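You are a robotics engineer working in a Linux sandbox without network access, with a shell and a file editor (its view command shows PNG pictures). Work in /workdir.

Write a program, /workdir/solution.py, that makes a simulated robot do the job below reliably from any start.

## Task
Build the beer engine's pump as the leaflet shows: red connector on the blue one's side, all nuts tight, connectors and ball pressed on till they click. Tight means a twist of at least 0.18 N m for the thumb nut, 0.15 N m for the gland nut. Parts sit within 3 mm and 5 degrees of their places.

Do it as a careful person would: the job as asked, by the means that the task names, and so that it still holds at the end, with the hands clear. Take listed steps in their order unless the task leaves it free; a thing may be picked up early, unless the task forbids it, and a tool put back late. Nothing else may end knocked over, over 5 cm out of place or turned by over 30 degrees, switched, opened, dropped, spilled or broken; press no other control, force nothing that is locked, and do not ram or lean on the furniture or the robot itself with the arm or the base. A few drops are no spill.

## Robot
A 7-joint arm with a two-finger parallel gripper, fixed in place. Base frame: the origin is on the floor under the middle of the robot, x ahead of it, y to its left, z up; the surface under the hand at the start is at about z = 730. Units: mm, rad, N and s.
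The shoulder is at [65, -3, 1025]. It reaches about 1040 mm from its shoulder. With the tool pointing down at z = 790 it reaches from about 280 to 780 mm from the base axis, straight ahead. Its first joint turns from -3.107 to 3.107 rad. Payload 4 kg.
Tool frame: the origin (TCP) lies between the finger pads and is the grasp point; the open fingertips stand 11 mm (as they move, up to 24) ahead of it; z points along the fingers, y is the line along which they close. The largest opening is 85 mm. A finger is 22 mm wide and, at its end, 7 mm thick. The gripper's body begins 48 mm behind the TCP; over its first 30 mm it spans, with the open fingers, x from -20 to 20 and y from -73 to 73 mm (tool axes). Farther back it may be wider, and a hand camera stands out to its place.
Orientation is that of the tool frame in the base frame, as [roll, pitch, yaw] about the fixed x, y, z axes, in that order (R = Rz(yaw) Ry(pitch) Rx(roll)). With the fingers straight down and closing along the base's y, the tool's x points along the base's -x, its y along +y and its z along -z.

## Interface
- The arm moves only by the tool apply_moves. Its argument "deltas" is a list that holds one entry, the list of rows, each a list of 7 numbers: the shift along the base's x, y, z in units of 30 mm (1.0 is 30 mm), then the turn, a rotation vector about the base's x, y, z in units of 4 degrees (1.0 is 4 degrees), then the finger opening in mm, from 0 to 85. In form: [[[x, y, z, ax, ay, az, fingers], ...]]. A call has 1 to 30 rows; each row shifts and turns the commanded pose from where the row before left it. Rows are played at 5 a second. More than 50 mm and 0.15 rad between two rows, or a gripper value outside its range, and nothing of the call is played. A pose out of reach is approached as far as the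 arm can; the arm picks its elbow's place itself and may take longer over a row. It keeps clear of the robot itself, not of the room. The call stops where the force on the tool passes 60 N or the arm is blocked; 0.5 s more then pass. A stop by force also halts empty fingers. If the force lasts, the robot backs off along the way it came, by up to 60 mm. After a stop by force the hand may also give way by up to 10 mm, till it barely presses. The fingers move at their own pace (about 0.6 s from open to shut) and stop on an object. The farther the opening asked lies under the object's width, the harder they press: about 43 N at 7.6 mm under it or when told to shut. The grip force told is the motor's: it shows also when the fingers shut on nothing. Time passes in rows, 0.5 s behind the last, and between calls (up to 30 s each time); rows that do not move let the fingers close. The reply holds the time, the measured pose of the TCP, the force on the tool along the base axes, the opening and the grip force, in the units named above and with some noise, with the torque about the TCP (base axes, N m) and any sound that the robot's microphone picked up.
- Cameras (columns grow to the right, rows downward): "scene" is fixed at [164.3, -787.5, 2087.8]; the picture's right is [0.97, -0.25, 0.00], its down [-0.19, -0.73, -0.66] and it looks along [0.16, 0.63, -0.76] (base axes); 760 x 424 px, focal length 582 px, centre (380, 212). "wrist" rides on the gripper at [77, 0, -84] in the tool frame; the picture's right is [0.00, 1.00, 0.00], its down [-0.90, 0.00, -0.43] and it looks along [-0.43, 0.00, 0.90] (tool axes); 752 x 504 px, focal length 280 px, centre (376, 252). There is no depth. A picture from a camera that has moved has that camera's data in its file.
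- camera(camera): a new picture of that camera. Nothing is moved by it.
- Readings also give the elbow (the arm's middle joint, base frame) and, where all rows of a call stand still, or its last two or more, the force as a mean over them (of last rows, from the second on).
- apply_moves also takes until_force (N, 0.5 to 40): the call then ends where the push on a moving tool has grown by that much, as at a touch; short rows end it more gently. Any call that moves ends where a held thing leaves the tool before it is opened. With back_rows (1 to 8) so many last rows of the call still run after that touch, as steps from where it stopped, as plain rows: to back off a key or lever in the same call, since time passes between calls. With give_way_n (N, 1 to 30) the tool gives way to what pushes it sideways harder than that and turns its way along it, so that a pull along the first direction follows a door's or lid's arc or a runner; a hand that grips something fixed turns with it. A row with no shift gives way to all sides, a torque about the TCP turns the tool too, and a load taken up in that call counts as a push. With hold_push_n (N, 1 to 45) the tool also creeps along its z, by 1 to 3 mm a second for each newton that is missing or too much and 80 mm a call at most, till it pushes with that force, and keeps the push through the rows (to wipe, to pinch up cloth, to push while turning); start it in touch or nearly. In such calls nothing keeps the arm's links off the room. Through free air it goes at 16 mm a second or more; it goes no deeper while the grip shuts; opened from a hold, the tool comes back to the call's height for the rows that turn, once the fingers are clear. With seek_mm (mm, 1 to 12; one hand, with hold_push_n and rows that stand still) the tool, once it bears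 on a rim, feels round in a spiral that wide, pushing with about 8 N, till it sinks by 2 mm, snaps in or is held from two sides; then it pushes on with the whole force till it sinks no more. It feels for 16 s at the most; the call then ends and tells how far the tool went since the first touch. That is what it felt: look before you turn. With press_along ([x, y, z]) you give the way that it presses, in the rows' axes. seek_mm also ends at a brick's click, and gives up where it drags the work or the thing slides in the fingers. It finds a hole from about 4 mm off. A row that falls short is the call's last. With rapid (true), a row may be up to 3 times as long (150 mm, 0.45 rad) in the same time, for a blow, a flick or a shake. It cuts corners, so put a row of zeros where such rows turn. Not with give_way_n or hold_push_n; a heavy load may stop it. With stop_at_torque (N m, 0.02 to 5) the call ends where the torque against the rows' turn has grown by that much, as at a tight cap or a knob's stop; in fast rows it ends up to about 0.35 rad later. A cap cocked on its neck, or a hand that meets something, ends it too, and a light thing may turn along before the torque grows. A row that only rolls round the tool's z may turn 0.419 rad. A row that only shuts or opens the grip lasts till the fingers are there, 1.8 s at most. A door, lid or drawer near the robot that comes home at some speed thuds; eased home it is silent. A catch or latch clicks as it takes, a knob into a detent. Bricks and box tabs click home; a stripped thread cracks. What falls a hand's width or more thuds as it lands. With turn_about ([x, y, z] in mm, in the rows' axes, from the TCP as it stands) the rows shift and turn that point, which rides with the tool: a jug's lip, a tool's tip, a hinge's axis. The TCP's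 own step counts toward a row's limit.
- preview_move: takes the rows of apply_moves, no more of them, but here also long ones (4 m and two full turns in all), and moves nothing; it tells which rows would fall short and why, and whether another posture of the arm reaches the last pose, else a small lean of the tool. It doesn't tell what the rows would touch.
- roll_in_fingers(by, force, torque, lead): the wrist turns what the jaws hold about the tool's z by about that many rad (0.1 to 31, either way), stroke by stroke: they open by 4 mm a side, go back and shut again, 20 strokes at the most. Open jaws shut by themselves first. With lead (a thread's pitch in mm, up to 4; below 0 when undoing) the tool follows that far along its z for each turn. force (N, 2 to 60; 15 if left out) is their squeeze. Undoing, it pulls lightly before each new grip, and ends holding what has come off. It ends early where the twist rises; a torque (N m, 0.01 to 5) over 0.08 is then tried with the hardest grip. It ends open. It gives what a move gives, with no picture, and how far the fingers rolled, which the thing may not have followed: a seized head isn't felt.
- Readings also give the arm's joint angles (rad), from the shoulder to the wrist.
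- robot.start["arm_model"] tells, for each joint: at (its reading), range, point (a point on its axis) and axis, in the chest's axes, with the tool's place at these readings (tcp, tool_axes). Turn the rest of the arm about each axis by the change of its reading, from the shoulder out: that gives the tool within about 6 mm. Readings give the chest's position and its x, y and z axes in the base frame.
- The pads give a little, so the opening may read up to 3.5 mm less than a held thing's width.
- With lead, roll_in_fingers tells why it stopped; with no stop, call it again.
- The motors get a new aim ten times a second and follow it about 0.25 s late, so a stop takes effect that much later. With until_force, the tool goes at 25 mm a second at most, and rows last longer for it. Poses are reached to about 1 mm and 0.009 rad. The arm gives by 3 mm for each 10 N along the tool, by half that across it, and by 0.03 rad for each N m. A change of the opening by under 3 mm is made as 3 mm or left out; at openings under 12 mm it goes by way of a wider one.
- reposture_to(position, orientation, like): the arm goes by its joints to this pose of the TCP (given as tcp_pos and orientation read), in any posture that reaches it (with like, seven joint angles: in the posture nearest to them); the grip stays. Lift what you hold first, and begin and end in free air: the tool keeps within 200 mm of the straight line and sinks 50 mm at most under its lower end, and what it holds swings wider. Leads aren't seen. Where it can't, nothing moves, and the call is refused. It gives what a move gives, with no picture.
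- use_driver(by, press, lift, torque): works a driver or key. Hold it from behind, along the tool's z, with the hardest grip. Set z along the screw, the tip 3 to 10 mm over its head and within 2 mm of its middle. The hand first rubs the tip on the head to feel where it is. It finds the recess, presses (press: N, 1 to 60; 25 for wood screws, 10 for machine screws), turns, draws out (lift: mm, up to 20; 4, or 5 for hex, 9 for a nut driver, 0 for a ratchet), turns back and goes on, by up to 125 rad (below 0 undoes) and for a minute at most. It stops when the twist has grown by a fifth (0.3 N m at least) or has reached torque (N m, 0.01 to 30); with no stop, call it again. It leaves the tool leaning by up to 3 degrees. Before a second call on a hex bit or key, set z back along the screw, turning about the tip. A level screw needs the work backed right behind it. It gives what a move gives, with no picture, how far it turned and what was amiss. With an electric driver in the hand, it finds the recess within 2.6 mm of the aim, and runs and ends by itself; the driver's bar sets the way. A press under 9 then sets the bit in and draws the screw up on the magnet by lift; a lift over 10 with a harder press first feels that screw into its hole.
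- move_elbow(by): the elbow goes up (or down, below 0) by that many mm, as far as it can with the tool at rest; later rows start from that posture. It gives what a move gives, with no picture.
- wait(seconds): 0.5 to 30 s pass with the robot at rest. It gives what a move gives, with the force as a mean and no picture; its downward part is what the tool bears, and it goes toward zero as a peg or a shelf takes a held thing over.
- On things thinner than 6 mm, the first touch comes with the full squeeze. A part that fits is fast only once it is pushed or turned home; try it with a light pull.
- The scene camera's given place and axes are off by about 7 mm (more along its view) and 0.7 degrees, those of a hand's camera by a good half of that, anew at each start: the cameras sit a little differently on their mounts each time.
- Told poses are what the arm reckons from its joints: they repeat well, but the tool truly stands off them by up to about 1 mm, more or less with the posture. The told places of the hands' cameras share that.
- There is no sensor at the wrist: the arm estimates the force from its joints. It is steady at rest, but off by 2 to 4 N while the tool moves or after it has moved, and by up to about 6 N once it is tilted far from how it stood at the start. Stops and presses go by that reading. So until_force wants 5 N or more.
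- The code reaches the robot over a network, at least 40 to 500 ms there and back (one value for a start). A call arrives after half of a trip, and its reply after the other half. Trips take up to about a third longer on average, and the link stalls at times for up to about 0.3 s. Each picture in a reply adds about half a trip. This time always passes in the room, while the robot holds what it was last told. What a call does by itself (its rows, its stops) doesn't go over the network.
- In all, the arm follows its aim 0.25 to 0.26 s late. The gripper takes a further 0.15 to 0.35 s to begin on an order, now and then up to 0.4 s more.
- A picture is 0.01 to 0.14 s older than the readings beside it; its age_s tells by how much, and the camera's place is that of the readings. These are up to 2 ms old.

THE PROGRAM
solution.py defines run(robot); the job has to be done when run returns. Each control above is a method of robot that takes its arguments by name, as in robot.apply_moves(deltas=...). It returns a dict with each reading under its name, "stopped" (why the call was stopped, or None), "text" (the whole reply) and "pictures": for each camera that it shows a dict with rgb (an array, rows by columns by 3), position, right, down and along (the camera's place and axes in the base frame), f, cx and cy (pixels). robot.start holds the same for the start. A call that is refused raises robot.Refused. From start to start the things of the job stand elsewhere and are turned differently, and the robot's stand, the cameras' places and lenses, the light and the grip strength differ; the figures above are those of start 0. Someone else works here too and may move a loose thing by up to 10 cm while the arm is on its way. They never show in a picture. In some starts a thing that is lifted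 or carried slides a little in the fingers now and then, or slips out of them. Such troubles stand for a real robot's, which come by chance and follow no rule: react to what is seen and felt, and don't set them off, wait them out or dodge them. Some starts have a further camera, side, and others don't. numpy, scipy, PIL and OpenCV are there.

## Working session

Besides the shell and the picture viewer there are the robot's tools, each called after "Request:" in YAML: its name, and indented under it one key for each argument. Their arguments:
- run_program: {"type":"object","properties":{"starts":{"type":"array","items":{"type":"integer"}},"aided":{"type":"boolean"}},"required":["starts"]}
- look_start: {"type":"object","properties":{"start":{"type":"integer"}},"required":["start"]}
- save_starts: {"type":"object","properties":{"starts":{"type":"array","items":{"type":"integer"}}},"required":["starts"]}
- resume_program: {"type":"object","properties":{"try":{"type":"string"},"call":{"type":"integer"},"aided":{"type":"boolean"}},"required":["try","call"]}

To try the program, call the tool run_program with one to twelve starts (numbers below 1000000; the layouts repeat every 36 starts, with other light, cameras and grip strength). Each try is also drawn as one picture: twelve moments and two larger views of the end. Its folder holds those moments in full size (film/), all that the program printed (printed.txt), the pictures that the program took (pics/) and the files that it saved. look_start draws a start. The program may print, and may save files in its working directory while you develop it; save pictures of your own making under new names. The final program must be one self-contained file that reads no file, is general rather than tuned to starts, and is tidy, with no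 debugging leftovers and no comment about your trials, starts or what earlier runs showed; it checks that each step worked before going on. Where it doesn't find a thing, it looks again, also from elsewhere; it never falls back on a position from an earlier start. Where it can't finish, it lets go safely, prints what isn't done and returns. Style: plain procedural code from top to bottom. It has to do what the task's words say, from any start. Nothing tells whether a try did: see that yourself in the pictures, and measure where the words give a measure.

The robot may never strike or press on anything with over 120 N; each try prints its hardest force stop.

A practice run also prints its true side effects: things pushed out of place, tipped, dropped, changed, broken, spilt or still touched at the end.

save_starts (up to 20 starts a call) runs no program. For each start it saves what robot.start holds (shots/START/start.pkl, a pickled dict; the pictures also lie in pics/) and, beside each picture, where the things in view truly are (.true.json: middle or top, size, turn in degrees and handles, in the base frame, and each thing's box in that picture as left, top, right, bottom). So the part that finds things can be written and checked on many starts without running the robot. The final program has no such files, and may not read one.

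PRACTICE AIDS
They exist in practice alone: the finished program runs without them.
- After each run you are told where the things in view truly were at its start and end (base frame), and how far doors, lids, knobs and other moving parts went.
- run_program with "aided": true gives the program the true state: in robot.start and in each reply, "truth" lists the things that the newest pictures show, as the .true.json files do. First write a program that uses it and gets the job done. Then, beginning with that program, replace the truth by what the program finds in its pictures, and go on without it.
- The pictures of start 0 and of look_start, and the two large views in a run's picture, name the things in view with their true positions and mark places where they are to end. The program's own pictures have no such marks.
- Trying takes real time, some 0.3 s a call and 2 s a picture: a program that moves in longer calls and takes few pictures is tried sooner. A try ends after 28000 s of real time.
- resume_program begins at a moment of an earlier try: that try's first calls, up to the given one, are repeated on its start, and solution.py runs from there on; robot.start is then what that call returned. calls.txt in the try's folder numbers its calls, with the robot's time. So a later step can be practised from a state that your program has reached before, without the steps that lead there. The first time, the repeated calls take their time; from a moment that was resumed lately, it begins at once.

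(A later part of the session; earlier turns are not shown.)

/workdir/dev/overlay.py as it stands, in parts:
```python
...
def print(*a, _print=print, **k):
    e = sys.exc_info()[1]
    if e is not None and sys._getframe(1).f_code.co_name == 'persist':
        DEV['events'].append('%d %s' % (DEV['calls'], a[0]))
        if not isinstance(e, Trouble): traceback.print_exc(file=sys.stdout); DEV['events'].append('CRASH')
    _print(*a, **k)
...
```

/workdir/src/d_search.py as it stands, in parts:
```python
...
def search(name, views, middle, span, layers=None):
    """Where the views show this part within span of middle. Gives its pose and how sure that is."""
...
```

```bash
cd /workdir; grep -v "^    \^\|^  File\|^Traceback" runs/027_start910/out.txt | sed -n '38,400p' | grep -v " pic " | cut -c1-260 | head -150
```

```text
    > search foot valve [373.1  -80.33 730.  ] [0. 0. 1.] 0.75
    > search bottom seal [351.12 119.11 730.  ] [0. 0. 1.] 0.83
    > search piston [533.1  396.42 730.  ] [0. 0. 1.] 0.81
    > search flap valve [446.42 137.11 730.  ] [0. 0. 1.] 0.77
    > search top seal [403.66 406.07 730.  ] [0. 0. 1.] 0.86
    > search top block [ 556.31 -277.18  730.  ] [0. 0. 1.] 0.8
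    > search thumb nut 1 [321.32  19.61 730.  ] [0. 0. 1.] 0.84
    > search thumb nut 2 [ 435.08 -261.9   730.  ] [0. 0. 1.] 0.83
    > search thumb nut 3 [ 311.09 -105.59  730.  ] [0. 0. 1.] 0.83
    > search thumb nut 4 [ 564.48 -460.52  730.  ] [0. 0. 1.] 0.8
    > search gland seal [533.11  82.59 730.  ] [0. 0. 1.] 0.88
    > search gland nut [ 308.07 -187.41  730.  ] [0. 0. 1.] 0.74
    > search blue connector [ 374.98 -353.1   739.29] [ 0.7  -0.72  0.  ] 0.68
    > search red connector [ 373.06 -280.53  739.29] [ 0.28 -0.96  0.  ] 0.7
    > search barrel [429.7  270.21 730.  ] [0. 0. 1.] 0.55
    > search ball [ 637.11 -405.48  737.61] [-0.74 -0.67  0.12] 0.6
    > survey [500.99 -40.3  730.  ] [-0.07 -2.74  1.89  1.51  2.89 -1.89] 16 10
/workdir/runs/027_start910
== gland nut
  37 72s take_standing/move_aside/take_anyhow/take/look_from/travel   ('tcp', array([ 308.1, -187.7,  886.3])) F [2.  0.3 2.1] w 52.1 0.1 q [ 0.07 -0.03  0.72 -0.01] 
    > confirm gland nut True [ 308.64 -187.3   730.  ] [0. 0. 1.] 0.75
  39 73s take_standing/move_aside/take_anyhow/take/travel   ('tcp', array([ 308.5, -187.9,  790. ])) F [ 0.1 -0.7  2. ] w 52.1 0.1 q [ 0.02 -0.03  0.36 -0.01] 
  40 74s take_standing/move_aside/take_anyhow/take/travel   ('tcp', array([ 308.6, -187.5,  788.2])) F [ 0.  -0.8  1.9] w 52.1 0.1 q [ 0.02 -0.03  0.35 -0.01] 
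    > confirm gland nut True [ 308.63 -187.43  730.  ] [0. 0. 1.] 0.69
    > confirm gland nut True [ 308.64 -187.41  730.  ] [0. 0. 1.] 0.71
  42 76s take_standing/move_aside/take_anyhow/take  until_force=12 ('tcp', array([ 308.6, -187.6,  764.4])) F [-0.3 -0.7  2. ] w 52.5 0.0 q [ 0.01 -0.04  0.27 -0.  ] 
  43 76s take_standing/move_aside/take_anyhow/take   ('tcp', array([ 309. , -188. ,  761.2])) F [ 0.2 -1.   2.1] w 52.1 0.1 q [ 0.01 -0.04  0.26 -0.  ] 
  44 78s take_standing/move_aside/take_anyhow/take/set_grip   ('tcp', array([ 308.6, -187.6,  762. ])) F [ 0.3 -0.6  1.4] w 34.4 36.4 q [ 0.01 -0.04  0.26 -0.  ] 
  45 79s take_standing/move_aside/take_anyhow/take/pause wait  ('tcp', array([ 308.6, -187.6,  762. ])) F [ 0.3 -0.7  1.5] w 34.4 36.5 q [ 0.01 -0.04  0.26 -0.  ] 
  46 81s take_standing/move_aside/take_anyhow/take   ('part', array([-230.25,  -75.23,   28.  ])) F [ 0.7 -0.5 -0.4] w 34.4 37.1 q [ 0.02 -0.04  0.36 -0.01] 
    > check_hold gland nut [ 0.13  0.14 -0.  ] 0.73
  48 86s take_standing/move_aside/set_down/travel   ('part', array([117.55, 184.91, 113.9 ])) F [ 0.4 -1.8  0.4] w 34.4 36.8 q [-0.28  0.2   1.   -0.15] 
  49 87s take_standing/move_aside/set_down/travel   ('part', array([117.42, 184.85,  19.3 ])) F [0.2 0.2 1.7] w 34.4 36.4 q [-0.23  0.24  0.78 -0.18] 
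  50 88s take_standing/move_aside/set_down  until_force=8 ('part', array([117.  , 184.29,   4.2 ])) F [ 0.6 -0.3  2.3] w 34.4 36.9 q [-0.22  0.25  0.74 -0.18] 
  51 90s take_standing/move_aside/set_down  until_force=6 ('part', array([117.4 , 183.94,  -0.4 ])) F [-0.8 -0.6  4.7] w 34.4 36.7 q [-0.22  0.25  0.73 -0.18] 
  52 91s take_standing/move_aside/set_down/let_go/set_grip   ('tcp', array([550.4, 172.1, 760.4])) F [-0.3 -0.5  3. ] w 52.5 0.0 q [-0.22  0.25  0.73 -0.18] 
  53 92s take_standing/move_aside/set_down/let_go/rise   ('tcp', array([549.7, 171.9, 801. ])) F [ 0.7  0.1 -0.3] w 52.5 0.1 q [-0.24  0.23  0.82 -0.17] 
  54 94s take_standing/take/look_from/travel   ('tcp', array([501.5, 130.4, 846.3])) F [1.9 1.2 1.6] w 52.5 0.0 q [-0.47  0.28  0.37  0.23] 
    > confirm gland nut True [549.4  171.96 730.  ] [0. 0. 1.] 0.85
  56 96s take_standing/take/travel   ('tcp', array([536.6, 160.3, 790.3])) F [0.2 1.1 3.1] w 52.5 0.0 q [-0.58  0.45 -0.96  0.72] 
  57 98s take_standing/take/travel move_elbow  ('tcp', array([537. , 160.6, 790.3])) F [0.6 2.5 3.2] w 52.5 0.0 q [-0.17  0.64 -1.16  0.33] 
  58 99s take_standing/take/travel   ('tcp', array([536.8, 160.5, 788.1])) F [0.4 2.6 3.9] w 52.5 0.0 q [-0.17  0.63 -1.17  0.33] 
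    > confirm gland nut True [549.19 171.79 730.  ] [0. 0. 1.] 0.73
    > confirm gland nut True [549.28 171.87 730.  ] [0. 0. 1.] 0.77
  60 101s take_standing/take  until_force=12 ('tcp', array([536.9, 160.5, 762.5])) F [0.  2.4 3.7] w 52.5 0.1 q [-0.16  0.63 -1.21  0.37] 
  61 101s take_standing/take/settle   ('tcp', array([536.4, 160.7, 763.4])) F [0.4 2.1 2.7] w 52.5 0.0 q [-0.16  0.62 -1.22  0.37] 
  62 102s take_standing/take   ('tcp', array([536.6, 160.5, 760.1])) F [0.5 2.5 3.3] w 52.5 0.0 q [-0.16  0.62 -1.23  0.38] 
  63 104s take_standing/take/set_grip   ('tcp', array([536.5, 160.5, 759.8])) F [0.5 2.6 3.5] w 34.0 36.2 q [-0.16  0.62 -1.23  0.38] 
  64 105s take_standing/take/pause wait  ('tcp', array([536.6, 160.5, 759.8])) F [0.4 2.5 3.4] w 34.0 36.8 q [-0.16  0.62 -1.23  0.38] 
  65 107s take_standing/take   ('part', array([115.65, 184.2 ,  28.6 ])) F [0.3 2.3 0.8] w 34.0 36.7 q [-0.18  0.61 -1.18  0.34] 
    > check_hold gland nut [-0.01  0.   -0.02] 0.67
    if not set_down(lambda spot: [about_z(yaw) @ raised for yaw in ROUND]): raise Trouble('no room')
                                                                            ^^^^^^^^^^^^^^^^^^^^^^^^
<run_path>.Trouble: no room
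  67 112s free_hand/rise   ('part', array([115.58, 184.31,  58.1 ])) F [1.2 3.2 1.1] w 34.0 36.4 q [-0.18  0.62 -1.11  0.28] 
  68 114s free_hand/set_down/travel   ('part', array([116.67, 183.68,  19.7 ])) F [1.3 1.8 1.5] w 34.0 36.3 q [-0.17  0.63 -1.19  0.35] 
  69 115s free_hand/set_down  until_force=8 ('part', array([117.66, 183.83,   4.02])) F [0.7 2.4 4.2] w 34.0 36.3 q [-0.16  0.63 -1.21  0.36] 
  70 116s free_hand/set_down  until_force=6 ('part', array([117.72, 184.17,   0.05])) F [-0.2  2.   7.2] w 34.0 36.5 q [-0.16  0.63 -1.22  0.37] 
  71 118s free_hand/set_down/let_go/set_grip   ('tcp', array([537.5, 160.7, 758.5])) F [0.3 2.7 2.9] w 51.7 0.0 q [-0.16  0.63 -1.22  0.37] 
  72 118s free_hand/set_down/let_go/rise   ('tcp', array([537.7, 161. , 798.4])) F [0.6 2.1 1.1] w 51.7 0.0 q [-0.18  0.63 -1.14  0.32] 
== flap valve
  73 127s take_standing/take/look_from/travel   ('tcp', array([327.8, 179.7, 997.5])) F [1.5 2.1 2.4] w 35.7 0.0 q [-1.11 -1.99 -1.73  0.26] 
  74 129s take_standing/take/look_from/travel move_elbow  ('tcp', array([328.1, 179.3, 997.6])) F [0.5 2.  1.7] w 35.7 0.0 q [-0.42 -2.04 -1.37  0.44] 
  75 130s take_standing/take/look_from/travel   ('tcp', array([328.6, 179.5, 947.2])) F [0.2 1.  2.6] w 35.7 0.1 q [-0.39 -1.96 -1.32  0.22] 
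    > confirm flap valve True [447.33 136.05 730.  ] [0. 0. 1.] 0.78
  77 132s take_standing/take/travel   ('tcp', array([431.5, 141. , 925.7])) F [-1.3  2.3  1.7] w 35.7 0.0 q [-0.22 -1.54 -1.15  0.2 ] 
  78 134s take_standing/take/travel   ('tcp', array([430.7, 141.5, 780.6])) F [0.1 0.6 2.7] w 35.7 0.1 q [-0.16 -1.28 -1.27 -0.33] 
    > confirm flap valve True [446.97 135.84 730.  ] [0. 0. 1.] 0.84
    > confirm flap valve True [447.   135.86 730.  ] [0. 0. 1.] 0.81
  80 136s take_standing/take  until_force=12 ('tcp', array([431.4, 141.5, 758.8])) F [0.5 0.2 2.4] w 35.7 0.1 q [-0.15 -1.25 -1.29 -0.38] 
  81 136s take_standing/take/settle   ('tcp', array([430.1, 141.5, 758.6])) F [0.4 0.4 1.8] w 35.7 0.2 q [-0.15 -1.27 -1.28 -0.37] 
  82 137s take_standing/take/settle   ('tcp', array([430.2, 141.4, 759. ])) F [0.5 0.4 1.4] w 35.7 0.0 q [-0.15 -1.26 -1.29 -0.39] 
  83 138s take_standing/take/settle   ('tcp', array([430.5, 142.4, 758.6])) F [0.1 0.4 1.1] w 35.7 0.1 q [-0.15 -1.27 -1.28 -0.37] 
  84 139s take_standing/take   ('tcp', array([430.6, 142.3, 755.8])) F [0.1 0.8 2.1] w 35.7 0.1 q [-0.15 -1.27 -1.28 -0.37] 
  85 140s take_standing/take/set_grip   ('tcp', array([430.4, 142.3, 756. ])) F [0.1 0.9 2.6] w 17.2 3.6 q [-0.15 -1.27 -1.28 -0.37] 
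  86 141s take_standing/take/pause wait  ('tcp', array([430.5, 142.3, 756. ])) F [0.2 0.7 2.7] w 17.2 3.4 q [-0.15 -1.27 -1.28 -0.37] 
  87 143s take_standing/take   ('part', array([  7.  , 184.24,  27.56])) F [0.2 0.4 0. ] w 17.2 3.6 q [-0.16 -1.3  -1.26 -0.32] 
    > check_hold flap valve [0.2  0.44 0.35] 0.61
    if not set_down(lambda spot: [about_z(yaw) @ raised for yaw in ROUND]): raise Trouble('no room')
                                                                            ^^^^^^^^^^^^^^^^^^^^^^^^
<run_path>.Trouble: no room
  89 148s free_hand/rise   ('part', array([  6.73, 183.66,  58.26])) F [0.3 0.3 0.2] w 17.2 3.9 q [-0.18 -1.34 -1.24 -0.24] 
  90 151s free_hand/set_down/travel   ('part', array([ 17.22, 167.29, 183.66])) F [-1.7  2.   1.2] w 17.2 3.4 q [-0.18 -1.51 -1.1   0.27] 
  91 153s free_hand/set_down/travel   ('part', array([ 16.97, 167.8 ,  18.6 ])) F [0.6 0.  2.5] w 17.2 3.7 q [-0.15 -1.21 -1.29 -0.34] 
  92 154s free_hand/set_down  until_force=8 ('part', array([ 17.21, 167.29,   4.1 ])) F [1.1 1.2 2.2] w 17.2 3.2 q [-0.14 -1.19 -1.3  -0.37] 
  93 156s free_hand/set_down  until_force=6 ('part', array([ 16.97, 167.32,  -0.15])) F [0.7 1.3 6.5] w 17.2 3.9 q [-0.14 -1.19 -1.3  -0.39] 
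  94 157s free_hand/set_down/let_go/set_grip   ('tcp', array([444.7, 129.9, 755.6])) F [1.4 1.3 2.5] w 35.9 0.1 q [-0.14 -1.19 -1.3  -0.39] 
  95 158s free_hand/set_down/let_go/rise   ('tcp', array([444.4, 129.9, 794.5])) F [0.  0.4 0. ] w 35.9 0.1 q [-0.14 -1.23 -1.26 -0.3 ] 
== barrel
  96 164s take_standing/take/look_from/travel   ('tcp', array([391.8, 166.9, 971.2])) F [-0.2  1.9  3.8] w 69.9 0.2 q [ 1.14 -1.91 -0.79  2.98] 
  97 165s take_standing/take/look_from/travel move_elbow  ('tcp', array([392.5, 165.6, 971.4])) F [-0.2  2.5  3. ] w 69.9 0.2 q [ 1.23 -1.97 -0.66  3.06] 
  98 166s take_standing/take/look_from/travel   ('tcp', array([391.8, 166.3, 963.6])) F [0.7 1.4 3.6] w 69.9 0.1 q [ 1.23 -1.93 -0.67  3.03] 
    > confirm barrel True [430.18 270.14 730.  ] [0. 0. 1.] 0.62
  100 168s take_standing/take/travel   ('tcp', array([426.3, 258. , 862.1])) F [0.1 1.2 2.7] w 69.9 0.1 q [ 1.57 -1.13 -0.72  2.48] 
  101 172s take_standing/take/travel move_elbow  ('tcp', array([426.5, 258.1, 862.4])) F [-0.1  2.1  2.4] w 69.9 0.1 q [ 2.24  0.7  -0.31  0.54] 
  102 173s take_standing/take/travel   ('tcp', array([426.5, 258. , 858.2])) F [-0.2  1.9  3.6] w 69.9 0.1 q [ 2.26  0.7  -0.33  0.55] 
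    > confirm barrel True [430.04 270.24 730.  ] [0. 0. 1.] 0.53
    > confirm barrel True [430.11 270.2  730.  ] [0. 0. 1.] 0.58
  104 176s take_standing/take  until_force=12 ('tcp', array([426.6, 258.2, 818.8])) F [0.6 1.9 3.8] w 69.9 0.3 q [ 2.4   0.68 -0.44  0.66] 
  105 176s take_standing/take/settle   ('tcp', array([425.8, 258.5, 819. ])) F [0.4 2.2 3. ] w 69.9 0.1 q [ 2.41  0.67 -0.46  0.66] 
  106 177s take_standing/take   ('tcp', array([425.7, 258.4, 816.6])) F [0.7 1.4 3.4] w 69.9 0.0 q [ 2.42  0.67 -0.47  0.67] 
  107 179s take_standing/take/set_grip   ('tcp', array([425.7, 258.4, 816.6])) F [0.7 0.9 6.4] w 50.8 37.1 q [ 2.41  0.67 -0.46  0.67] 
  108 180s take_standing/take/pause wait  ('tcp', array([425.7, 258.4, 816.6])) F [0.6 1.4 6.1] w 50.8 36.9 q [ 2.41  0.67 -0.47  0.67] 
  109 182s take_standing/take   ('part', array([ 36.28, 315.66,  27.71])) F [-0.8  1.7  1.2] w 50.8 36.9 q [ 2.32  0.67 -0.38  0.61] 
    > check_hold barrel [0.13 0.13 0.16] 0.59
  111 190s set_down/travel   ('part', array([ -5.58, 295.86,  33.52])) F [ 0.8 -1.   0.6] w 50.8 37.2 q [ 1.62 -1.92 -1.56  2.28] out of reach, approached as far as the arm can: row 13 (row 13: joint 1 at its end (1 is at the shoulder); short by 6.0 mm and 0.1
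  112 191s set_down/travel   ('part', array([ -4.46, 294.56,  34.01])) F [-0.4 -1.1 -0.5] w 50.8 36.5 q [ 1.63 -1.93 -1.56  2.29] out of reach, approached as far as the arm can: row 2 (row 2: joint 1 at its end (1 is at the shoulder); short by 4.0 mm and 0.087
  113 193s set_down/travel/rise   ('part', array([ -5.5 , 294.01, 176.58])) F [ 0.2 -0.5  0.1] w 50.8 36.4 q [ 1.63 -2.22 -1.66  2.45] out of reach, approached as far as the arm can: row 6 (row 6: joint 1 at its end (1 is at the shoulder); short by 18.0 mm and
   REFUSED reposture_to it found no way there; nothing moved
  115 194s set_down/travel   ('part', array([ -6.57, 293.52,  92.44])) F [-0.4 -0.6 -0.2] w 50.8 37.0 q [ 1.64 -2.07 -1.59  2.35] out of reach, approached as far as the arm can: row 2 (row 2: joint 1 at its end (1 is at the shoulder); short by 12.0 mm and 0.0 
    if not set_down(lambda spot: [about_z(yaw) @ raised for yaw in ROUND]): raise Trouble('no room')
           ~~~~~~~~^^^^^^^^^^^^^^^^^^^^^^^^^^^^^^^^^^^^^^^^^^^^^^^^^^^^^^^
    travel(p + UP * 20, R)
    ~~~~~~^^^^^^^^^^^^^^^^
    raise Trouble("the arm did not get to a pose")
<run_path>.Trouble: the arm did not get to a pose
  116 195s free_hand/rise   ('part', array([ -6.94, 293.28, 123.01])) F [ 0.4 -0.3 -1.4] w 50.8 37.1 q [ 1.61 -2.11 -1.64  2.37] 
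  117 199s free_hand/set_down/travel   ('part', array([ 35.52, 324.4 ,  20.19])) F [-0.4  1.6  1.2] w 50.8 36.3 q [ 1.6  -1.02 -0.79  2.45] 
  118 204s free_hand/set_down/travel move_elbow  ('part', array([ 35.  , 324.87,  19.97])) F [0.7 2.  2.1] w 50.8 36.6 q [ 2.43  0.77 -0.46  0.48] 
  119 205s free_hand/set_down  until_force=8 ('part', array([ 35.03, 324.83,   5.09])) F [0.  2.7 3.1] w 50.8 36.8 q [ 2.49  0.78 -0.51  0.51] 
  120 206s free_hand/set_down  until_force=6 ('part', array([ 35.04, 324.84,   0.01])) F [-0.5  2.   6.6] w 50.8 36.8 q [ 2.51  0.77 -0.53  0.53] 
  121 208s free_hand/set_down/let_go/set_grip   ('tcp', array([422.2, 266. , 815.4])) F [0.2 2.5 4. ] w 69.9 0.0 q [ 2.51  0.77 -0.53  0.53] 
  122 209s free_hand/set_down/let_go/rise   ('tcp', array([422.2, 265.8, 856.3])) F [0.3 1.4 1.9] w 69.9 0.1 q [ 2.36  0.79 -0.41  0.43] 
== thumb nut 3
  123 214s take_standing/move_aside/take_anyhow/take/look_from/travel   ('tcp', array([ 310.8, -105.6,  886.4])) F [ 1.  -0.2  1. ] w 44.1 0.1 q [ 2.13  0.35  0.72 -0.29] 
    > confirm thumb nut 3 True [ 311.01 -105.5   730.  ] [0. 0. 1.] 0.74
  125 215s take_standing/move_aside/take_anyhow/take/travel   ('tcp', array([ 311. , -105. ,  786.8])) F [ 0.  -0.3  2. ] w 44.1 0.0 q [ 2.6   0.82  0.36 -0.72] 
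  126 216s take_standing/move_aside/take_anyhow/take/travel   ('tcp', array([ 310.8, -105. ,  784.7])) F [ 0.2 -0.8  2.2] w 44.1 0.1 q [ 2.61  0.83  0.35 -0.73] 
    > confirm thumb nut 3 True [ 311.55 -105.98  730.  ] [0. 0. 1.] 0.74
    > confirm thumb nut 3 True [ 311.52 -105.9   730.  ] [0. 0. 1.] 0.72
  128 218s take_standing/move_aside/take_anyhow/take  until_force=12 ('tcp', array([ 311. , -105.7,  764.7])) F [1.5 0.  1.6] w 44.1 0.0 q [ 2.74  0.94  0.26 -0.81] 
  129 218s take_standing/move_aside/take_anyhow/take/settle   ('tcp', array([ 312.6, -106.7,  764. ])) F [0.4 0.4 1.5] w 44.1 0.1 q [ 2.76  0.94  0.27 -0.83] 
  130 219s take_standing/move_aside/take_anyhow/take/settle   ('tcp', array([ 311.3, -105.2,  764.6])) F [ 0.5 -0.4  0.6] w 44.1 0.0 q [ 2.76  0.94  0.26 -0.83] 
  131 220s take_standing/move_aside/take_anyhow/take/settle   ('tcp', array([ 312. , -105.6,  764.6])) F [ 0.  -0.6  0.8] w 44.1 0.0 q [ 2.75  0.94  0.26 -0.81] 
  132 221s take_standing/move_aside/take_anyhow/take   ('tcp', array([ 312.2, -105.8,  761.7])) F [ 0.4 -0.7  1.2] w 44.1 0.1 q [ 2.76  0.95  0.25 -0.83] 
  133 222s take_standing/move_aside/take_anyhow/take/set_grip   ('tcp', array([ 311.8, -105.8,  761.8])) F [ 0.  -0.8  0.8] w 25.6 36.9 q [ 2.78  0.96  0.23 -0.84] 
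  134 223s take_standing/move_aside/take_anyhow/take/pause wait  ('tcp', array([ 311.8, -105.8,  761.8])) F [ 0.  -0.7  0.9] w 25.6 36.5 q [ 2.78  0.96  0.23 -0.84] 
  135 225s take_standing/move_aside/take_anyhow/take   ('part', array([-200.6 ,    1.48,   27.4 ])) F [ 0.4 -1.  -1.5] w 25.6 37.1 q [ 2.6   0.81  0.35 -0.71] 
    > check_hold thumb nut 3 [-0.15  0.12 -0.  ] 0.91
  137 231s take_standing/move_aside/set_down/travel   ('part', array([ 37.77, 344.89, 145.1 ])) F [ 0.8 -0.9  0.4] w 25.6 36.6 q [ 1.58  1.09  1.51 -0.9 ] out of reach, approached as far as the arm can: row 20 (row 20: joint 1 at its end (1 is at the shoulder)
  138 231s take_standing/move_aside/set_down/travel   ('part', array([ 37.72, 346.39, 148.9 ])) F [ 0.5 -1.8 -0.4] w 25.6 36.5 q [ 1.63  1.03  1.46 -0.86] out of reach, approached as far as the arm can: row 1 (row 1: joint 1 at its end (1 is at the shoulder); 
  139 233s take_standing/move_aside/set_down/travel/rise   ('part', array([ 39.04, 345.16, 279.3 ])) F [-0.4 -0.3 -0.2] w 25.6 37.1 q [ 1.51  0.88  1.69 -0.73] out of reach, approached as far as the arm can: row 6 (row 6: joint 1 at its end (1 is at the should
   REFUSED reposture_to it found no way there; nothing moved
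  141 234s take_standing/move_aside/set_down/travel   ('part', array([ 39.15, 351.56, 179.9 ])) F [1.  0.  0.3] w 25.6 37.0 q [ 1.67  0.94  1.44 -0.79] out of reach, approached as far as the arm can: row 3 (row 3: joint 1 at its end (1 is at the shoulder); sho
    else: take_standing(name, 1.05 if kd in OVERTURNING else 0.9)
          ~~~~~~~~~~~~~^^^^^^^^^^^^^^^^^^^^^^^^^^^^^^^^^^^^^^^^^^
    move_aside(name, grasp_at)
    ~~~~~~~~~~^^^^^^^^^^^^^^^^
    if not (set_down(as_held, suits) or set_down(as_held)):
            ~~~~~~~~^^^^^^^^^^^^^^^^
```

```bash
cd /workdir; sed -n '92,118p' runs/027_start910/calls.txt | cut -c1-250; grep -n "row 13\|row 20" runs/027_start910/out.txt | cut -c150-600; ls runs/027_start910; cat dev/kin.py | head -60
```

```text
92 154.0 s apply_moves
93 155.6 s apply_moves
94 157.3 s apply_moves
95 158.3 s apply_moves
96 163.8 s apply_moves
97 165.0 s move_elbow
98 165.7 s apply_moves
99 165.8 s camera
100 167.5 s apply_moves
101 172.4 s move_elbow
102 173.2 s apply_moves
103 173.2 s camera
104 175.5 s apply_moves
105 176.4 s apply_moves
106 177.2 s apply_moves
107 179.1 s apply_moves
108 180.2 s wait
109 181.7 s apply_moves
110 181.8 s camera
111 190.1 s apply_moves
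112 191.0 s apply_moves
113 192.8 s apply_moves
114 193.9 s apply_moves
115 194.8 s apply_moves
116 198.8 s apply_moves
117 203.8 s move_elbow
118 204.9 s apply_moves
pproached as far as the arm can: row 13 (row 13: joint 1 at its end (1 is at the shoulder); short by 6.0 mm and 0.105 rad)
51 -0.9 ] out of reach, approached as far as the arm can: row 20 (row 20: joint 1 at its end (1 is at the shoulder); short by 18.0 mm and 0.017 rad)
calls.txt
film
film.png
out.txt
pics
pics.pkl
printed.txt
solution.py
state0.pkl
import numpy as np, pickle
from scipy.spatial.transform import Rotation as Rot
def fk(m,q):
    R=np.eye(3); t=np.zeros(3); pts=[];axs=[]
    for a,p,ax,qi in zip(m['at'],m['point'],m['axis'],q):
        ax=np.array(ax)/np.linalg.norm(ax); p=np.array(p)
        pts.append(R@p+t); axs.append(R@ax)
        Ri=Rot.from_rotvec(ax*(qi-a)).as_matrix()
        t=t+R@(p-Ri@p); R=R@Ri
    return R@np.array(m['tcp'])+t,R@np.array(m['tool_axes']).T,np.array(pts),np.array(axs)
if __name__=='__main__':
  np.set_printoptions(precision=3,suppress=True)
  for s in (0,3,11):
    d=pickle.load(open(f'shots/{s}/start.pkl','rb')); m=d['arm_model']
    p,R,P,A=fk(m,np.zeros(7)); print(p,R,P,A,sep='\n')
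    print(fk(m,[0.913, 1.22, 0.276, 0.038, -0.237, 1.611, 2.943])[0]+d['chest position'])
```

```bash
cd /workdir; for r in runs/026_start* runs/027_start*; do python3 - $r <<'EOF'
import re,sys
import numpy as np
Q=[];step='';big={}
for l in open(sys.argv[1]+'/out.txt'):
    if l.startswith('=='): step=l[3:].strip()
    m=re.search(r' q \[([^\]]*)\]',l)
    if m:
        q=[float(x) for x in m.group(1).split()]; Q.append(q)
        if abs(q[0])>1.0: big[step]=max(big.get(step,0),abs(q[0]))
Q=np.array(Q); print(sys.argv[1][5:],len(Q),np.percentile(abs(Q[:,0]),[50,90,99,100]).round(2),big)
EOF
done; grep -c "move_elbow" runs/026*/out.txt | tr '\n' ' '; grep -h "reposture\|REFUSED" runs/026*/out.txt | grep -v survey | cut -c1-150 | head
```

```text
026_start184 717 [0.21 0.71 0.73 0.87] {}
026_start185 569 [0.1  0.33 0.63 0.85] {}
026_start187 580 [0.18 0.46 0.89 1.16] {'': 1.16, 'thumb nut 3 466': 1.06}
026_start190 507 [0.27 0.55 1.14 1.54] {'thumb nut 1 244': 1.14, 'thumb nut 2 274': 1.31, 'thumb nut 3 298': 1.54, 'thumb nut 4 324': 1.01, 'gland nut 472': 1.24}
026_start191 381 [0.18 0.55 0.81 1.  ] {}
026_start192 278 [0.16 0.47 0.83 1.14] {'': 1.14}
026_start194 560 [0.15 0.58 1.1  1.32] {'thumb nut 1 251': 1.29, 'thumb nut 4 343': 1.32, 'gland nut 427': 1.24, 'blue connector 461': 1.21}
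026_start195 483 [0.24 0.57 1.34 1.45] {'': 1.44, 'thumb nut 1 256': 1.45, 'thumb nut 2 281': 1.2, 'thumb nut 3 306': 1.42, 'thumb nut 4 349': 1.19, 'gland nut 431': 1.32, 'blue connector 464': 1.04, 'red connector 510': 1.07, 'ball 579': 1.15}
026_start199 759 [0.14 0.44 0.95 1.16] {'': 1.16, 'thumb nut 2 534': 1.09, 'thumb nut 4 599': 1.12, 'blue connector 773': 1.1}
026_start205 53 [0.13 0.56 0.77 0.83] {}
026_start207 447 [0.24 0.53 0.71 1.18] {'': 1.18}
026_start214 393 [0.2  0.54 0.93 0.99] {}
027_start900 196 [0.28 0.78 2.96 3.05] {'': 1.45, 'top block': 1.64, 'barrel': 1.13, 'raise barrel': 1.06, 'gland nut': 3.05}
027_start901 335 [0.28 1.28 2.22 2.24] {'piston': 2.03, 'top seal': 1.89, 'raise top block': 2.24}
027_start910 137 [1.14 2.68 2.77 2.78] {'': 1.33, 'flap valve': 1.11, 'barrel': 2.51, 'thumb nut 3': 2.78, 'foot valve': 2.75}
027_start915 237 [0.27 0.66 1.35 1.8 ] {'raise top block': 1.8, 'raise piston': 1.4, 'top seal': 1.26, 'raise barrel': 1.13}
runs/026_start184/out.txt:11 runs/026_start185/out.txt:1 runs/026_start187/out.txt:2 runs/026_start190/out.txt:0 runs/026_start191/out.txt:6 runs/026_start192/out.txt:4 runs/026_start194/out.txt:2 runs/026_start195/out.txt:6 runs/026_start199/out.txt:3 runs/026_start205/out.txt:0 runs/026_start207/out.txt:9 runs/026_start214/out.txt:5 
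```

```bash
cd /workdir; for r in runs/02[1-7]_start*; do grep -H -A40 "left the tool" $r/out.txt | grep "left the tool\|> search\|slipped" | cut -c1-170 | sed 's/runs.//; s/out.txt//; s/take_standing//' | head -8; done; grep -B3 -A22 "left the tool" runs/027_start900/out.txt | cut -c1-220
```

```text
021_start146/:  251 422s /take   ('part', array([  32.22, -207.77,   29.  ])) F [ 0.3  0.9 -0.9] w 0.0 22.1 q [-0.23  0.21  1.16 -0.17] stopped i
021_start146/-top block: it slipped out of the fingers
021_start147/:  436 1447s /take/set_grip   ('tcp', array([ 316.1, -202.3,  756.3])) F [ 0.2 -0.6 -2.4] w 16.5 4.2 q [ 0.22 -0.45  0.29  0.41] sto
021_start150/:  452 1332s bring/travel   ('part', array([ 22.75, -36.21, 209.2 ])) F [-1.7  0.8 -0.7] w 14.5 0.0 q [ 0.34 -0.14  1.1   0.11] heard: thud | sto
021_start150/-gland seal: it slipped out of the fingers
021_start150/-    > search gland seal None 0.0
021_start150/-    > search gland seal None 0.0
021_start150/-    > search gland seal [541.47  87.93 730.  ] 0.38
021_start152/:  214 300s feel_in   ('part', array([  2.04,   0.16, 195.13])) F [-0.6 -1.3 -1.4] w 18.9 1.8 q [-0.21  0.15  1.38 -0.06] stopped in row 2: the h
021_start152/:  222 306s feel_in   ('part', array([  2.35,   0.22, 199.82])) F [ 0.4 -1.6 -2. ] w 14.4 0.1 q [-0.21  0.15  1.38 -0.06] stopped in row 2: the h
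021_start152/-flap valve: it slipped out of the fingers
021_start152/-    > search flap valve None 0.0
021_start152/-    > search flap valve None 0.0
021_start152/-    > search flap valve None 0.0
024_start13/:  69 124s take/set_grip   ('tcp', array([278.9, 390.8, 758. ])) F [ 0.4  0.2 -0.2] w 17.7 2.9 q [ 0.1  -0.13  0.56  0.11] stopped in row 1: the h
024_start30/:  66 113s take/set_grip   ('tcp', array([407.7, 847.6, 760.9])) F [-2.6 -2.4  1.4] w 19.2 1.6 q [-0.04 -0.    0.48  0.07] stopped in row 1: the h
024_start30/:  227 342s take/set_grip   ('tcp', array([543.6, 219.3, 759. ])) F [-1.4 -1.3  2.1] w 18.7 1.6 q [ 0.2  -0.23  0.76  0.81] stopped in row 1: the 
025_start30/:  150 250s take/set_grip   ('tcp', array([408.2, 847.1, 759.8])) F [-1.7  0.2  1.7] w 19.2 2.5 q [ 0.19 -0.36  0.49  0.24] stopped in row 1: the 
025_start30/-    > search flap valve [240.67 572.38 730.  ] [0. 0. 1.] 0.87
025_start30/-    > search flap valve [240.85 572.11 730.  ] [0. 0. 1.] 0.87
025_start30/:  251 397s travel   ('part', array([-169.4,  -27.2,  178.3])) F [-0.9 -0.6  1.5] w 0.0 21.2 q [-0.54  0.31  1.13  0.55] heard: thud | stopped in 
025_start30/-    raise Trouble("it slipped out of the fingers")
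025_start30/-<run_path>.Trouble: it slipped out of the fingers
026_start184/:  382 751s free_hand/set_down/travel   ('part', array([-173.22,  136.87,  175.56])) F [-0.1 -1.6 -1.3] w 0.0 30.6 q [-0.04  0.03  1.12 -0.05] he
026_start184/-top block: it slipped out of the fingers
026_start184/-    > search top block [613.17 229.27 730.  ] [0. 0. 1.] 0.45
026_start184/-    > search top block [632.24 259.87 730.  ] [0. 0. 1.] 0.18
026_start184/-    > search top block [613.17 229.28 730.  ] [0. 0. 1.] 0.45
026_start184/-    > search top block [628.7  253.84 730.  ] [0. 0. 1.] 0.18
026_start185/:  443 1270s /move_aside/set_down/travel   ('part', array([233.95,  67.44,  50.75])) F [0.1 0.  1.8] w 0.0 24.9 q [-0.02  0.02  0.48
026_start185/-thumb nut 4: it slipped out of the fingers
026_start185/-    > search thumb nut 4 [673.65 350.33 730.  ] [0. 0. 1.] 0.89
026_start185/-    > search thumb nut 4 [673.69 350.34 730.  ] [0. 0. 1.] 0.91
026_start187/:  273 510s bring/travel   ('part', array([-201.12,   97.35,   87.8 ])) F [ 0.6  1.8 -1. ] w 0.0 29.7 q [ 0.16 -0.1   0.57  0.09] stopped in row 
026_start187/-thumb nut 1: it slipped out of the fingers
026_start187/-    > search thumb nut 1 [364.21  57.59 730.  ] [0. 0. 1.] 0.83
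026_start187/-    > search thumb nut 1 [364.27  58.07 730.  ] [0. 0. 1.] 0.87
026_start187/:  334 805s bring/travel   ('part', array([-122.73, -256.6 ,   93.61])) F [-0.5  0.8 -0.1] w 0.0 29.4 q [ 0.13 -0.1   0.99  0.17] stopped in row 
026_start187/-thumb nut 2: it slipped out of the fingers
026_start187/-    > search thumb nut 2 [ 512.96 -331.45  730.  ] [0. 0. 1.] 0.92
026_start187/-    > search thumb nut 2 None False 0.0
026_start191/:  118 200s /move_aside/set_down/travel   ('part', array([205.62,  24.47,  38.98])) F [-1.9  1.  -0.3] w 26.3 2.8 q [ 0.08 -0.15  0.
026_start191/-barrel: it slipped out of the fingers
026_start191/-    > search barrel [515.79 281.41 754.96] [ 0.95 -0.31  0.  ] 0.24
026_start191/-    > search barrel [525.11 278.22 754.96] [ 0.94 -0.34  0.  ] 0.29
026_start199/:  364 500s free_hand/set_down/travel   ('part', array([-274.11,  -79.21,  163.5 ])) F [-1.2 -1.5  1.3] w 0.0 25.6 q [-0.28  0.16  1.48 -0.12] he
026_start199/-piston: it slipped out of the fingers
026_start199/-    > search piston [144.84 533.47 730.  ] [0. 0. 1.] 0.87
026_start199/-    > search piston [145.26 533.46 730.  ] [0. 0. 1.] 0.83
026_start207/:  140 258s bring/travel   ('part', array([-295.89,  -81.67,  165.  ])) F [-0.1  0.8 -0.8] w 0.0 24.7 q [ 0.17 -0.09  1.28  0.15] heard: thud | s
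026_start207/-barrel: it slipped out of the fingers
026_start207/-    > search barrel [116.22 534.89 754.96] [-0.71 -0.7   0.  ] 0.23
026_start207/-    > search barrel [524.96 535.01 754.96] [ 1. -0.  0.] 0.22
026_start214/:  290 485s bring/travel   ('part', array([  60.81, -274.72,  130.2 ])) F [ 0.   0.4 -1.4] w 0.0 27.3 q [ 0.24 -0.11  0.81  0.08] stopped in row 
026_start214/-thumb nut 1: it slipped out of the fingers
026_start214/-    > search thumb nut 1 [553.57  98.75 730.  ] [0. 0. 1.] 0.92
026_start214/-    > search thumb nut 1 [553.04  99.01 730.  ] [0. 0. 1.] 0.65
027_start900/:  133 292s /take   ('part', array([ 240.98, -134.86,   28.4 ])) F [ 0.8 -1.5  0.9] w 0.0 31.2 q [-0.17 -0.69  1.38  2.52] stopped i
027_start900/-    raise Trouble("it slipped out of the fingers")
027_start900/-<run_path>.Trouble: it slipped out of the fingers
  130 286s take_standing/take   ('tcp', array([544.6,  41.1, 759.3])) F [ 0.3 -1.7  1. ] w 44.0 0.2 q [-0.17 -0.69  1.36  2.55] 
  131 288s take_standing/take/set_grip   ('tcp', array([544.6,  41.1, 759.4])) F [ 0.1 -1.8  1.2] w 25.2 38.5 q [-0.17 -0.69  1.36  2.55] 
  132 290s take_standing/take/pause wait  ('tcp', array([544.6,  41.1, 759.4])) F [ 0.1 -1.8  1.2] w 25.2 39.9 q [-0.17 -0.69  1.36  2.55] 
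  133 292s take_standing/take   ('part', array([ 240.98, -134.86,   28.4 ])) F [ 0.8 -1.5  0.9] w 0.0 31.2 q [-0.17 -0.69  1.38  2.52] stopped in row 5: the held thing left the tool; the commanded pose is now the measure
  134 pic 40 take_standing/take/look
Traceback (most recent call last):
  File "solution.py", line 1786, in _run
    else: take_standing(name, 1.05 if kd in OVERTURNING else 0.9)
          ~~~~~~~~~~~~~^^^^^^^^^^^^^^^^^^^^^^^^^^^^^^^^^^^^^^^^^^
  File "solution.py", line 1257, in take_standing
    if take(name, lambda: grasp_at(things[name])):
       ~~~~^^^^^^^^^^^^^^^^^^^^^^^^^^^^^^^^^^^^^^
  File "solution.py", line 1125, in take
    shift(UP * 28, step=7)
    ~~~~~^^^^^^^^^^^^^^^^^
  File "solution.py", line 203, in shift
    return move(arm["aim p"] + by, step=step, **options)
  File "solution.py", line 199, in move
    return play(between(arm["aim p"], arm["aim R"], np.asarray(p, float), R, step), grip, **options)
  File "solution.py", line 181, in play
    check_hold(look())
    ~~~~~~~~~~^^^^^^^^
  File "solution.py", line 1727, in _w
    r = g(*a, **k);
  File "solution.py", line 1065, in check_hold
    raise Trouble("it slipped out of the fingers")grep: runs/022_start157/out.txt: No such file or directory
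grep: runs/023_start0/out.txt: No such file or directory
grep: runs/023_start22/out.txt: No such file or directory
grep: runs/023_start30/out.txt: No such file or directory
```

```bash
cd /workdir; awk '/== top seal/,/== thumb nut 2/' runs/027_start901/out.txt | grep -v "^    \^\|^  File\|^Traceback" | tail -32 | cut -c1-200; awk '/== piston/,/== top seal/' runs/027_start901/out.txt | grep -v "^    \^\|^  File\|^Traceback\| pic " | cut -c1-300 | tail -32
```

```text
    > search top seal [476.63 486.52 730.  ] [0. 0. 1.] 0.77
  104 190s take/look_from/travel   ('tcp', array([366.9, 446. , 899.5])) F [-2.1  0.3 -0.9] w 65.3 0.0 q [ 0.02 -1.25 -0.92  0.33] 
  105 191s take/look_from/travel   ('tcp', array([365.7, 446.4, 893.7])) F [-1.2  1.1 -0.3] w 65.3 0.1 q [ 0.02 -1.24 -0.92  0.31] 
  106 pic 34 take/look_from/look
    > confirm top seal True [477.65 485.31 738.9 ] [ 0.  0. -1.] 0.58
  107 193s take/travel   ('tcp', array([469.5, 482.3, 791.5])) F [-1.2  0.7 -3.3] w 65.3 0.1 q [ 0.07 -0.95 -0.87  0.16] 
  108 194s take/travel   ('tcp', array([469.1, 482.6, 774.1])) F [-2.2 -1.1 -1.1] w 65.3 0.1 q [ 0.07 -0.93 -0.89  0.13] 
  109 pic 35 take/look
    > confirm top seal True [477.05 485.59 738.9 ] [ 0.  0. -1.] 0.53
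    > confirm top seal True [477.14 485.55 738.9 ] [ 0.  0. -1.] 0.54
  110 196s take  until_force=12 ('tcp', array([468.1, 483. , 754.5])) F [-1.9  1.1 -0.5] w 65.3 0.0 q [ 0.06 -0.92 -0.91  0.1 ] 
  111 197s take/settle   ('tcp', array([469.2, 482.3, 754.3])) F [-2.7  0.8 -0.3] w 65.3 0.0 q [ 0.06 -0.91 -0.91  0.1 ] 
  112 198s take/settle   ('tcp', array([468.4, 482.8, 754.3])) F [-2.7  0.6 -0.2] w 65.3 0.0 q [ 0.06 -0.92 -0.91  0.1 ] 
  113 199s take   ('tcp', array([468.4, 482.7, 751. ])) F [-1.9 -0.4 -0.7] w 65.3 0.0 q [ 0.06 -0.91 -0.92  0.09] 
  114 200s take/set_grip   ('tcp', array([468.3, 482.8, 751.4])) F [-1.6  0.   1. ] w 48.0 1.3 q [ 0.06 -0.91 -0.92  0.09] 
  115 202s take/pause wait  ('tcp', array([468.3, 482.6, 751. ])) F [-1.5 -0.5 -0.3] w 48.3 1.8 q [ 0.06 -0.91 -0.92  0.09] 
  116 203s take   ('part', array([  23.31, -236.98,   36.72])) F [-1.3  1.1 -2.3] w 47.4 0.1 q [ 0.07 -0.93 -0.88  0.14] 
  117 pic 36 take/look
    if not take(name, lambda: raising_grasp(name, things[name])): raise Trouble('no grasp')
           ~~~~^^^^^^^^^^^^^^^^^^^^^^^^^^^^^^^^^^^^^^^^^^^^^^^^^
    p, R, _ = check_hold(look())
              ~~~~~~~~~~^^^^^^^^
    r = g(*a, **k);
    raise Trouble("it does not show on the fingers")
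<run_path>.Trouble: it does not show on the fingers
  118 205s free_hand/rise   ('part', array([  23.16, -236.38,   66.71])) F [-1.6  0.7 -2.6] w 47.4 0.0 q [ 0.08 -0.97 -0.85  0.19] 
  119 206s free_hand/set_down/travel   ('part', array([  24.58, -237.01,   29.13])) F [-0.4  1.1 -1.9] w 47.4 0.1 q [ 0.07 -0.93 -0.89  0.12] 
  120 208s free_hand/set_down  until_force=8 ('part', array([  24.89, -237.  ,   17.28])) F [-1.   0.2  5.1] w 47.7 0.9 q [ 0.07 -0.92 -0.91  0.1 ] 
  121 209s free_hand/set_down  until_force=6 ('part', array([  25.05, -236.83,   17.42])) F [-0.4  1.   1.3] w 47.4 0.3 q [ 0.07 -0.92 -0.92  0.1 ] stopped in row 5: the force on the tool changed by a
  122 211s free_hand/set_down/let_go/set_grip   ('tcp', array([468.2, 483. , 758.8])) F [ 0.3  1.2 -1.1] w 65.3 0.0 q [ 0.07 -0.92 -0.9   0.1 ] 
  123 212s free_hand/set_down/let_go/rise   ('tcp', array([467.9, 483.1, 799.5])) F [-1.7  1.8 -1.3] w 65.6 0.1 q [ 0.08 -0.96 -0.85  0.17] 
== thumb nut 2
== piston
  37 71s take_standing/take/look_from/travel   ('tcp', array([ 89.6, 503.2, 952.7])) F [-2.3 -2.9 -0.1] w 34.6 0.0 q [ 0.09 -2.88  0.46  2.97] 
    > confirm piston True [ 90.23 615.06 730.  ] [0. 0. 1.] 0.87
  39 73s take_standing/take/travel   ('tcp', array([ 90.2, 600.8, 928.9])) F [-2.7 -0.9  1.4] w 34.6 0.1 q [ 0.28 -2.68  0.42  2.69] 
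  40 74s take_standing/take/travel   ('tcp', array([ 90.4, 600.6, 928.1])) F [-3.1 -0.9  1.6] w 34.6 0.1 q [ 0.28 -2.69  0.43  2.7 ] 
    > confirm piston True [ 90.61 615.09 730.  ] [0. 0. 1.] 0.85
    > confirm piston True [ 90.32 615.1  730.  ] [0. 0. 1.] 0.85
  42 76s take_standing/take  until_force=12 ('tcp', array([ 90.4, 600.2, 877.5])) F [-1.6 -2.3  3.1] w 34.6 0.1 q [ 0.47 -2.67  0.63  2.6 ] 
  43 77s take_standing/take   ('tcp', array([ 90.7, 599.9, 874.3])) F [-2.  -2.   1.9] w 34.6 0.1 q [ 0.5  -2.65  0.65  2.58] 
  44 79s take_standing/take/set_grip   ('tcp', array([ 90.4, 599.8, 874.3])) F [-2.  -2.2  1.8] w 9.9 28.8 q [ 0.49 -2.65  0.65  2.58] 
  45 80s take_standing/take/pause wait  ('tcp', array([ 90.4, 599.9, 874.3])) F [-1.9 -2.2  1.9] w 9.9 28.3 q [ 0.49 -2.65  0.65  2.58] 
  46 82s take_standing/take   ('part', array([392.37, -63.47,  28.82])) F [-3.  -2.2 -1.2] w 9.9 28.6 q [ 0.43 -2.63  0.55  2.6 ] 
    > check_hold piston [-0.13 -0.03 -0.17] 0.68
  48 88s set_down/travel   ('part', array([ -29.91, -148.39,   60.45])) F [ 0.4  0.  -0.3] w 9.9 28.9 q [-2.03 -1.48 -1.84  3.05] out of reach, approached as far as the arm can: row 17 (row 17: joint 7 at its end (1 is at the shoulder); short by 19.0 mm and 0.035 rad)
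  49 89s set_down/travel   ('part', array([ -34.18, -147.5 ,   61.03])) F [-1.   1.1 -0.8] w 9.9 28.3 q [-2.03 -1.49 -1.84  3.06] out of reach, approached as far as the arm can: row 1 (row 1: joint 7 at its end (1 is at the shoulder); short by 15.0 mm and 0.035 rad)
  50 90s set_down/travel/rise   ('part', array([ -34.17, -145.04,   71.15])) F [-0.2 -0.6 -0.8] w 9.9 28.5 q [-1.96 -1.57 -1.8   3.06] out of reach, approached as far as the arm can: row 1 (row 1: joint 7 at its end (1 is at the shoulder); short by 17.0 mm and 0.0 rad)
   REFUSED reposture_to it found no way there; nothing moved
  52 92s set_down/travel   ('part', array([ -36.35, -144.85,   68.37])) F [-0.4  0.1 -0.8] w 9.9 28.7 q [-1.96 -1.56 -1.8   3.06] out of reach, approached as far as the arm can: row 1 (row 1: joint 7 at its end (1 is at the shoulder); short by 18.0 mm and 0.035 rad)
    if not set_down(lambda spot: [about_z(yaw) @ raised for yaw in ROUND]): raise Trouble('no room')
           ~~~~~~~~^^^^^^^^^^^^^^^^^^^^^^^^^^^^^^^^^^^^^^^^^^^^^^^^^^^^^^^
    travel(p + UP * 20, R)
    ~~~~~~^^^^^^^^^^^^^^^^
    raise Trouble("the arm did not get to a pose")
<run_path>.Trouble: the arm did not get to a pose
  53 92s free_hand/rise   ('part', array([ -37.1 , -143.59,   77.99])) F [-0.5  0.7 -2.1] w 9.9 28.8 q [-1.97 -1.57 -1.81  3.06] out of reach, approached as far as the arm can: row 1 (row 1: joint 7 at its end (1 is at the shoulder); short by 6.0 mm and 0.0 rad)
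  54 97s free_hand/set_down/travel   ('part', array([-469.41,  -16.35,   24.7 ])) F [-1.8  3.1 -2.2] w 9.9 28.7 q [-1.91 -0.77 -1.61  2.  ] 
  55 98s free_hand/set_down/travel   ('part', array([-468.3 ,  -17.73,   19.52])) F [ 0.   2.  -1.5] w 9.9 29.0 q [-1.9  -0.74 -1.61  1.99] 
   REFUSED move_elbow 403.8270256046294 is not a number from -400 to 400
  57 100s set_grip   ('tcp', array([664.9, -13.5, 894.6])) F [0.1 1.6 0. ] w 85.1 0.0 q [-1.9  -0.75 -1.61  1.99] 
  58 101s rise   ('tcp', array([664.2, -13.7, 934.2])) F [-1.6  1.1 -0.5] w 85.1 0.0 q [-1.97 -0.84 -1.64  2.  ] 
== top seal
```

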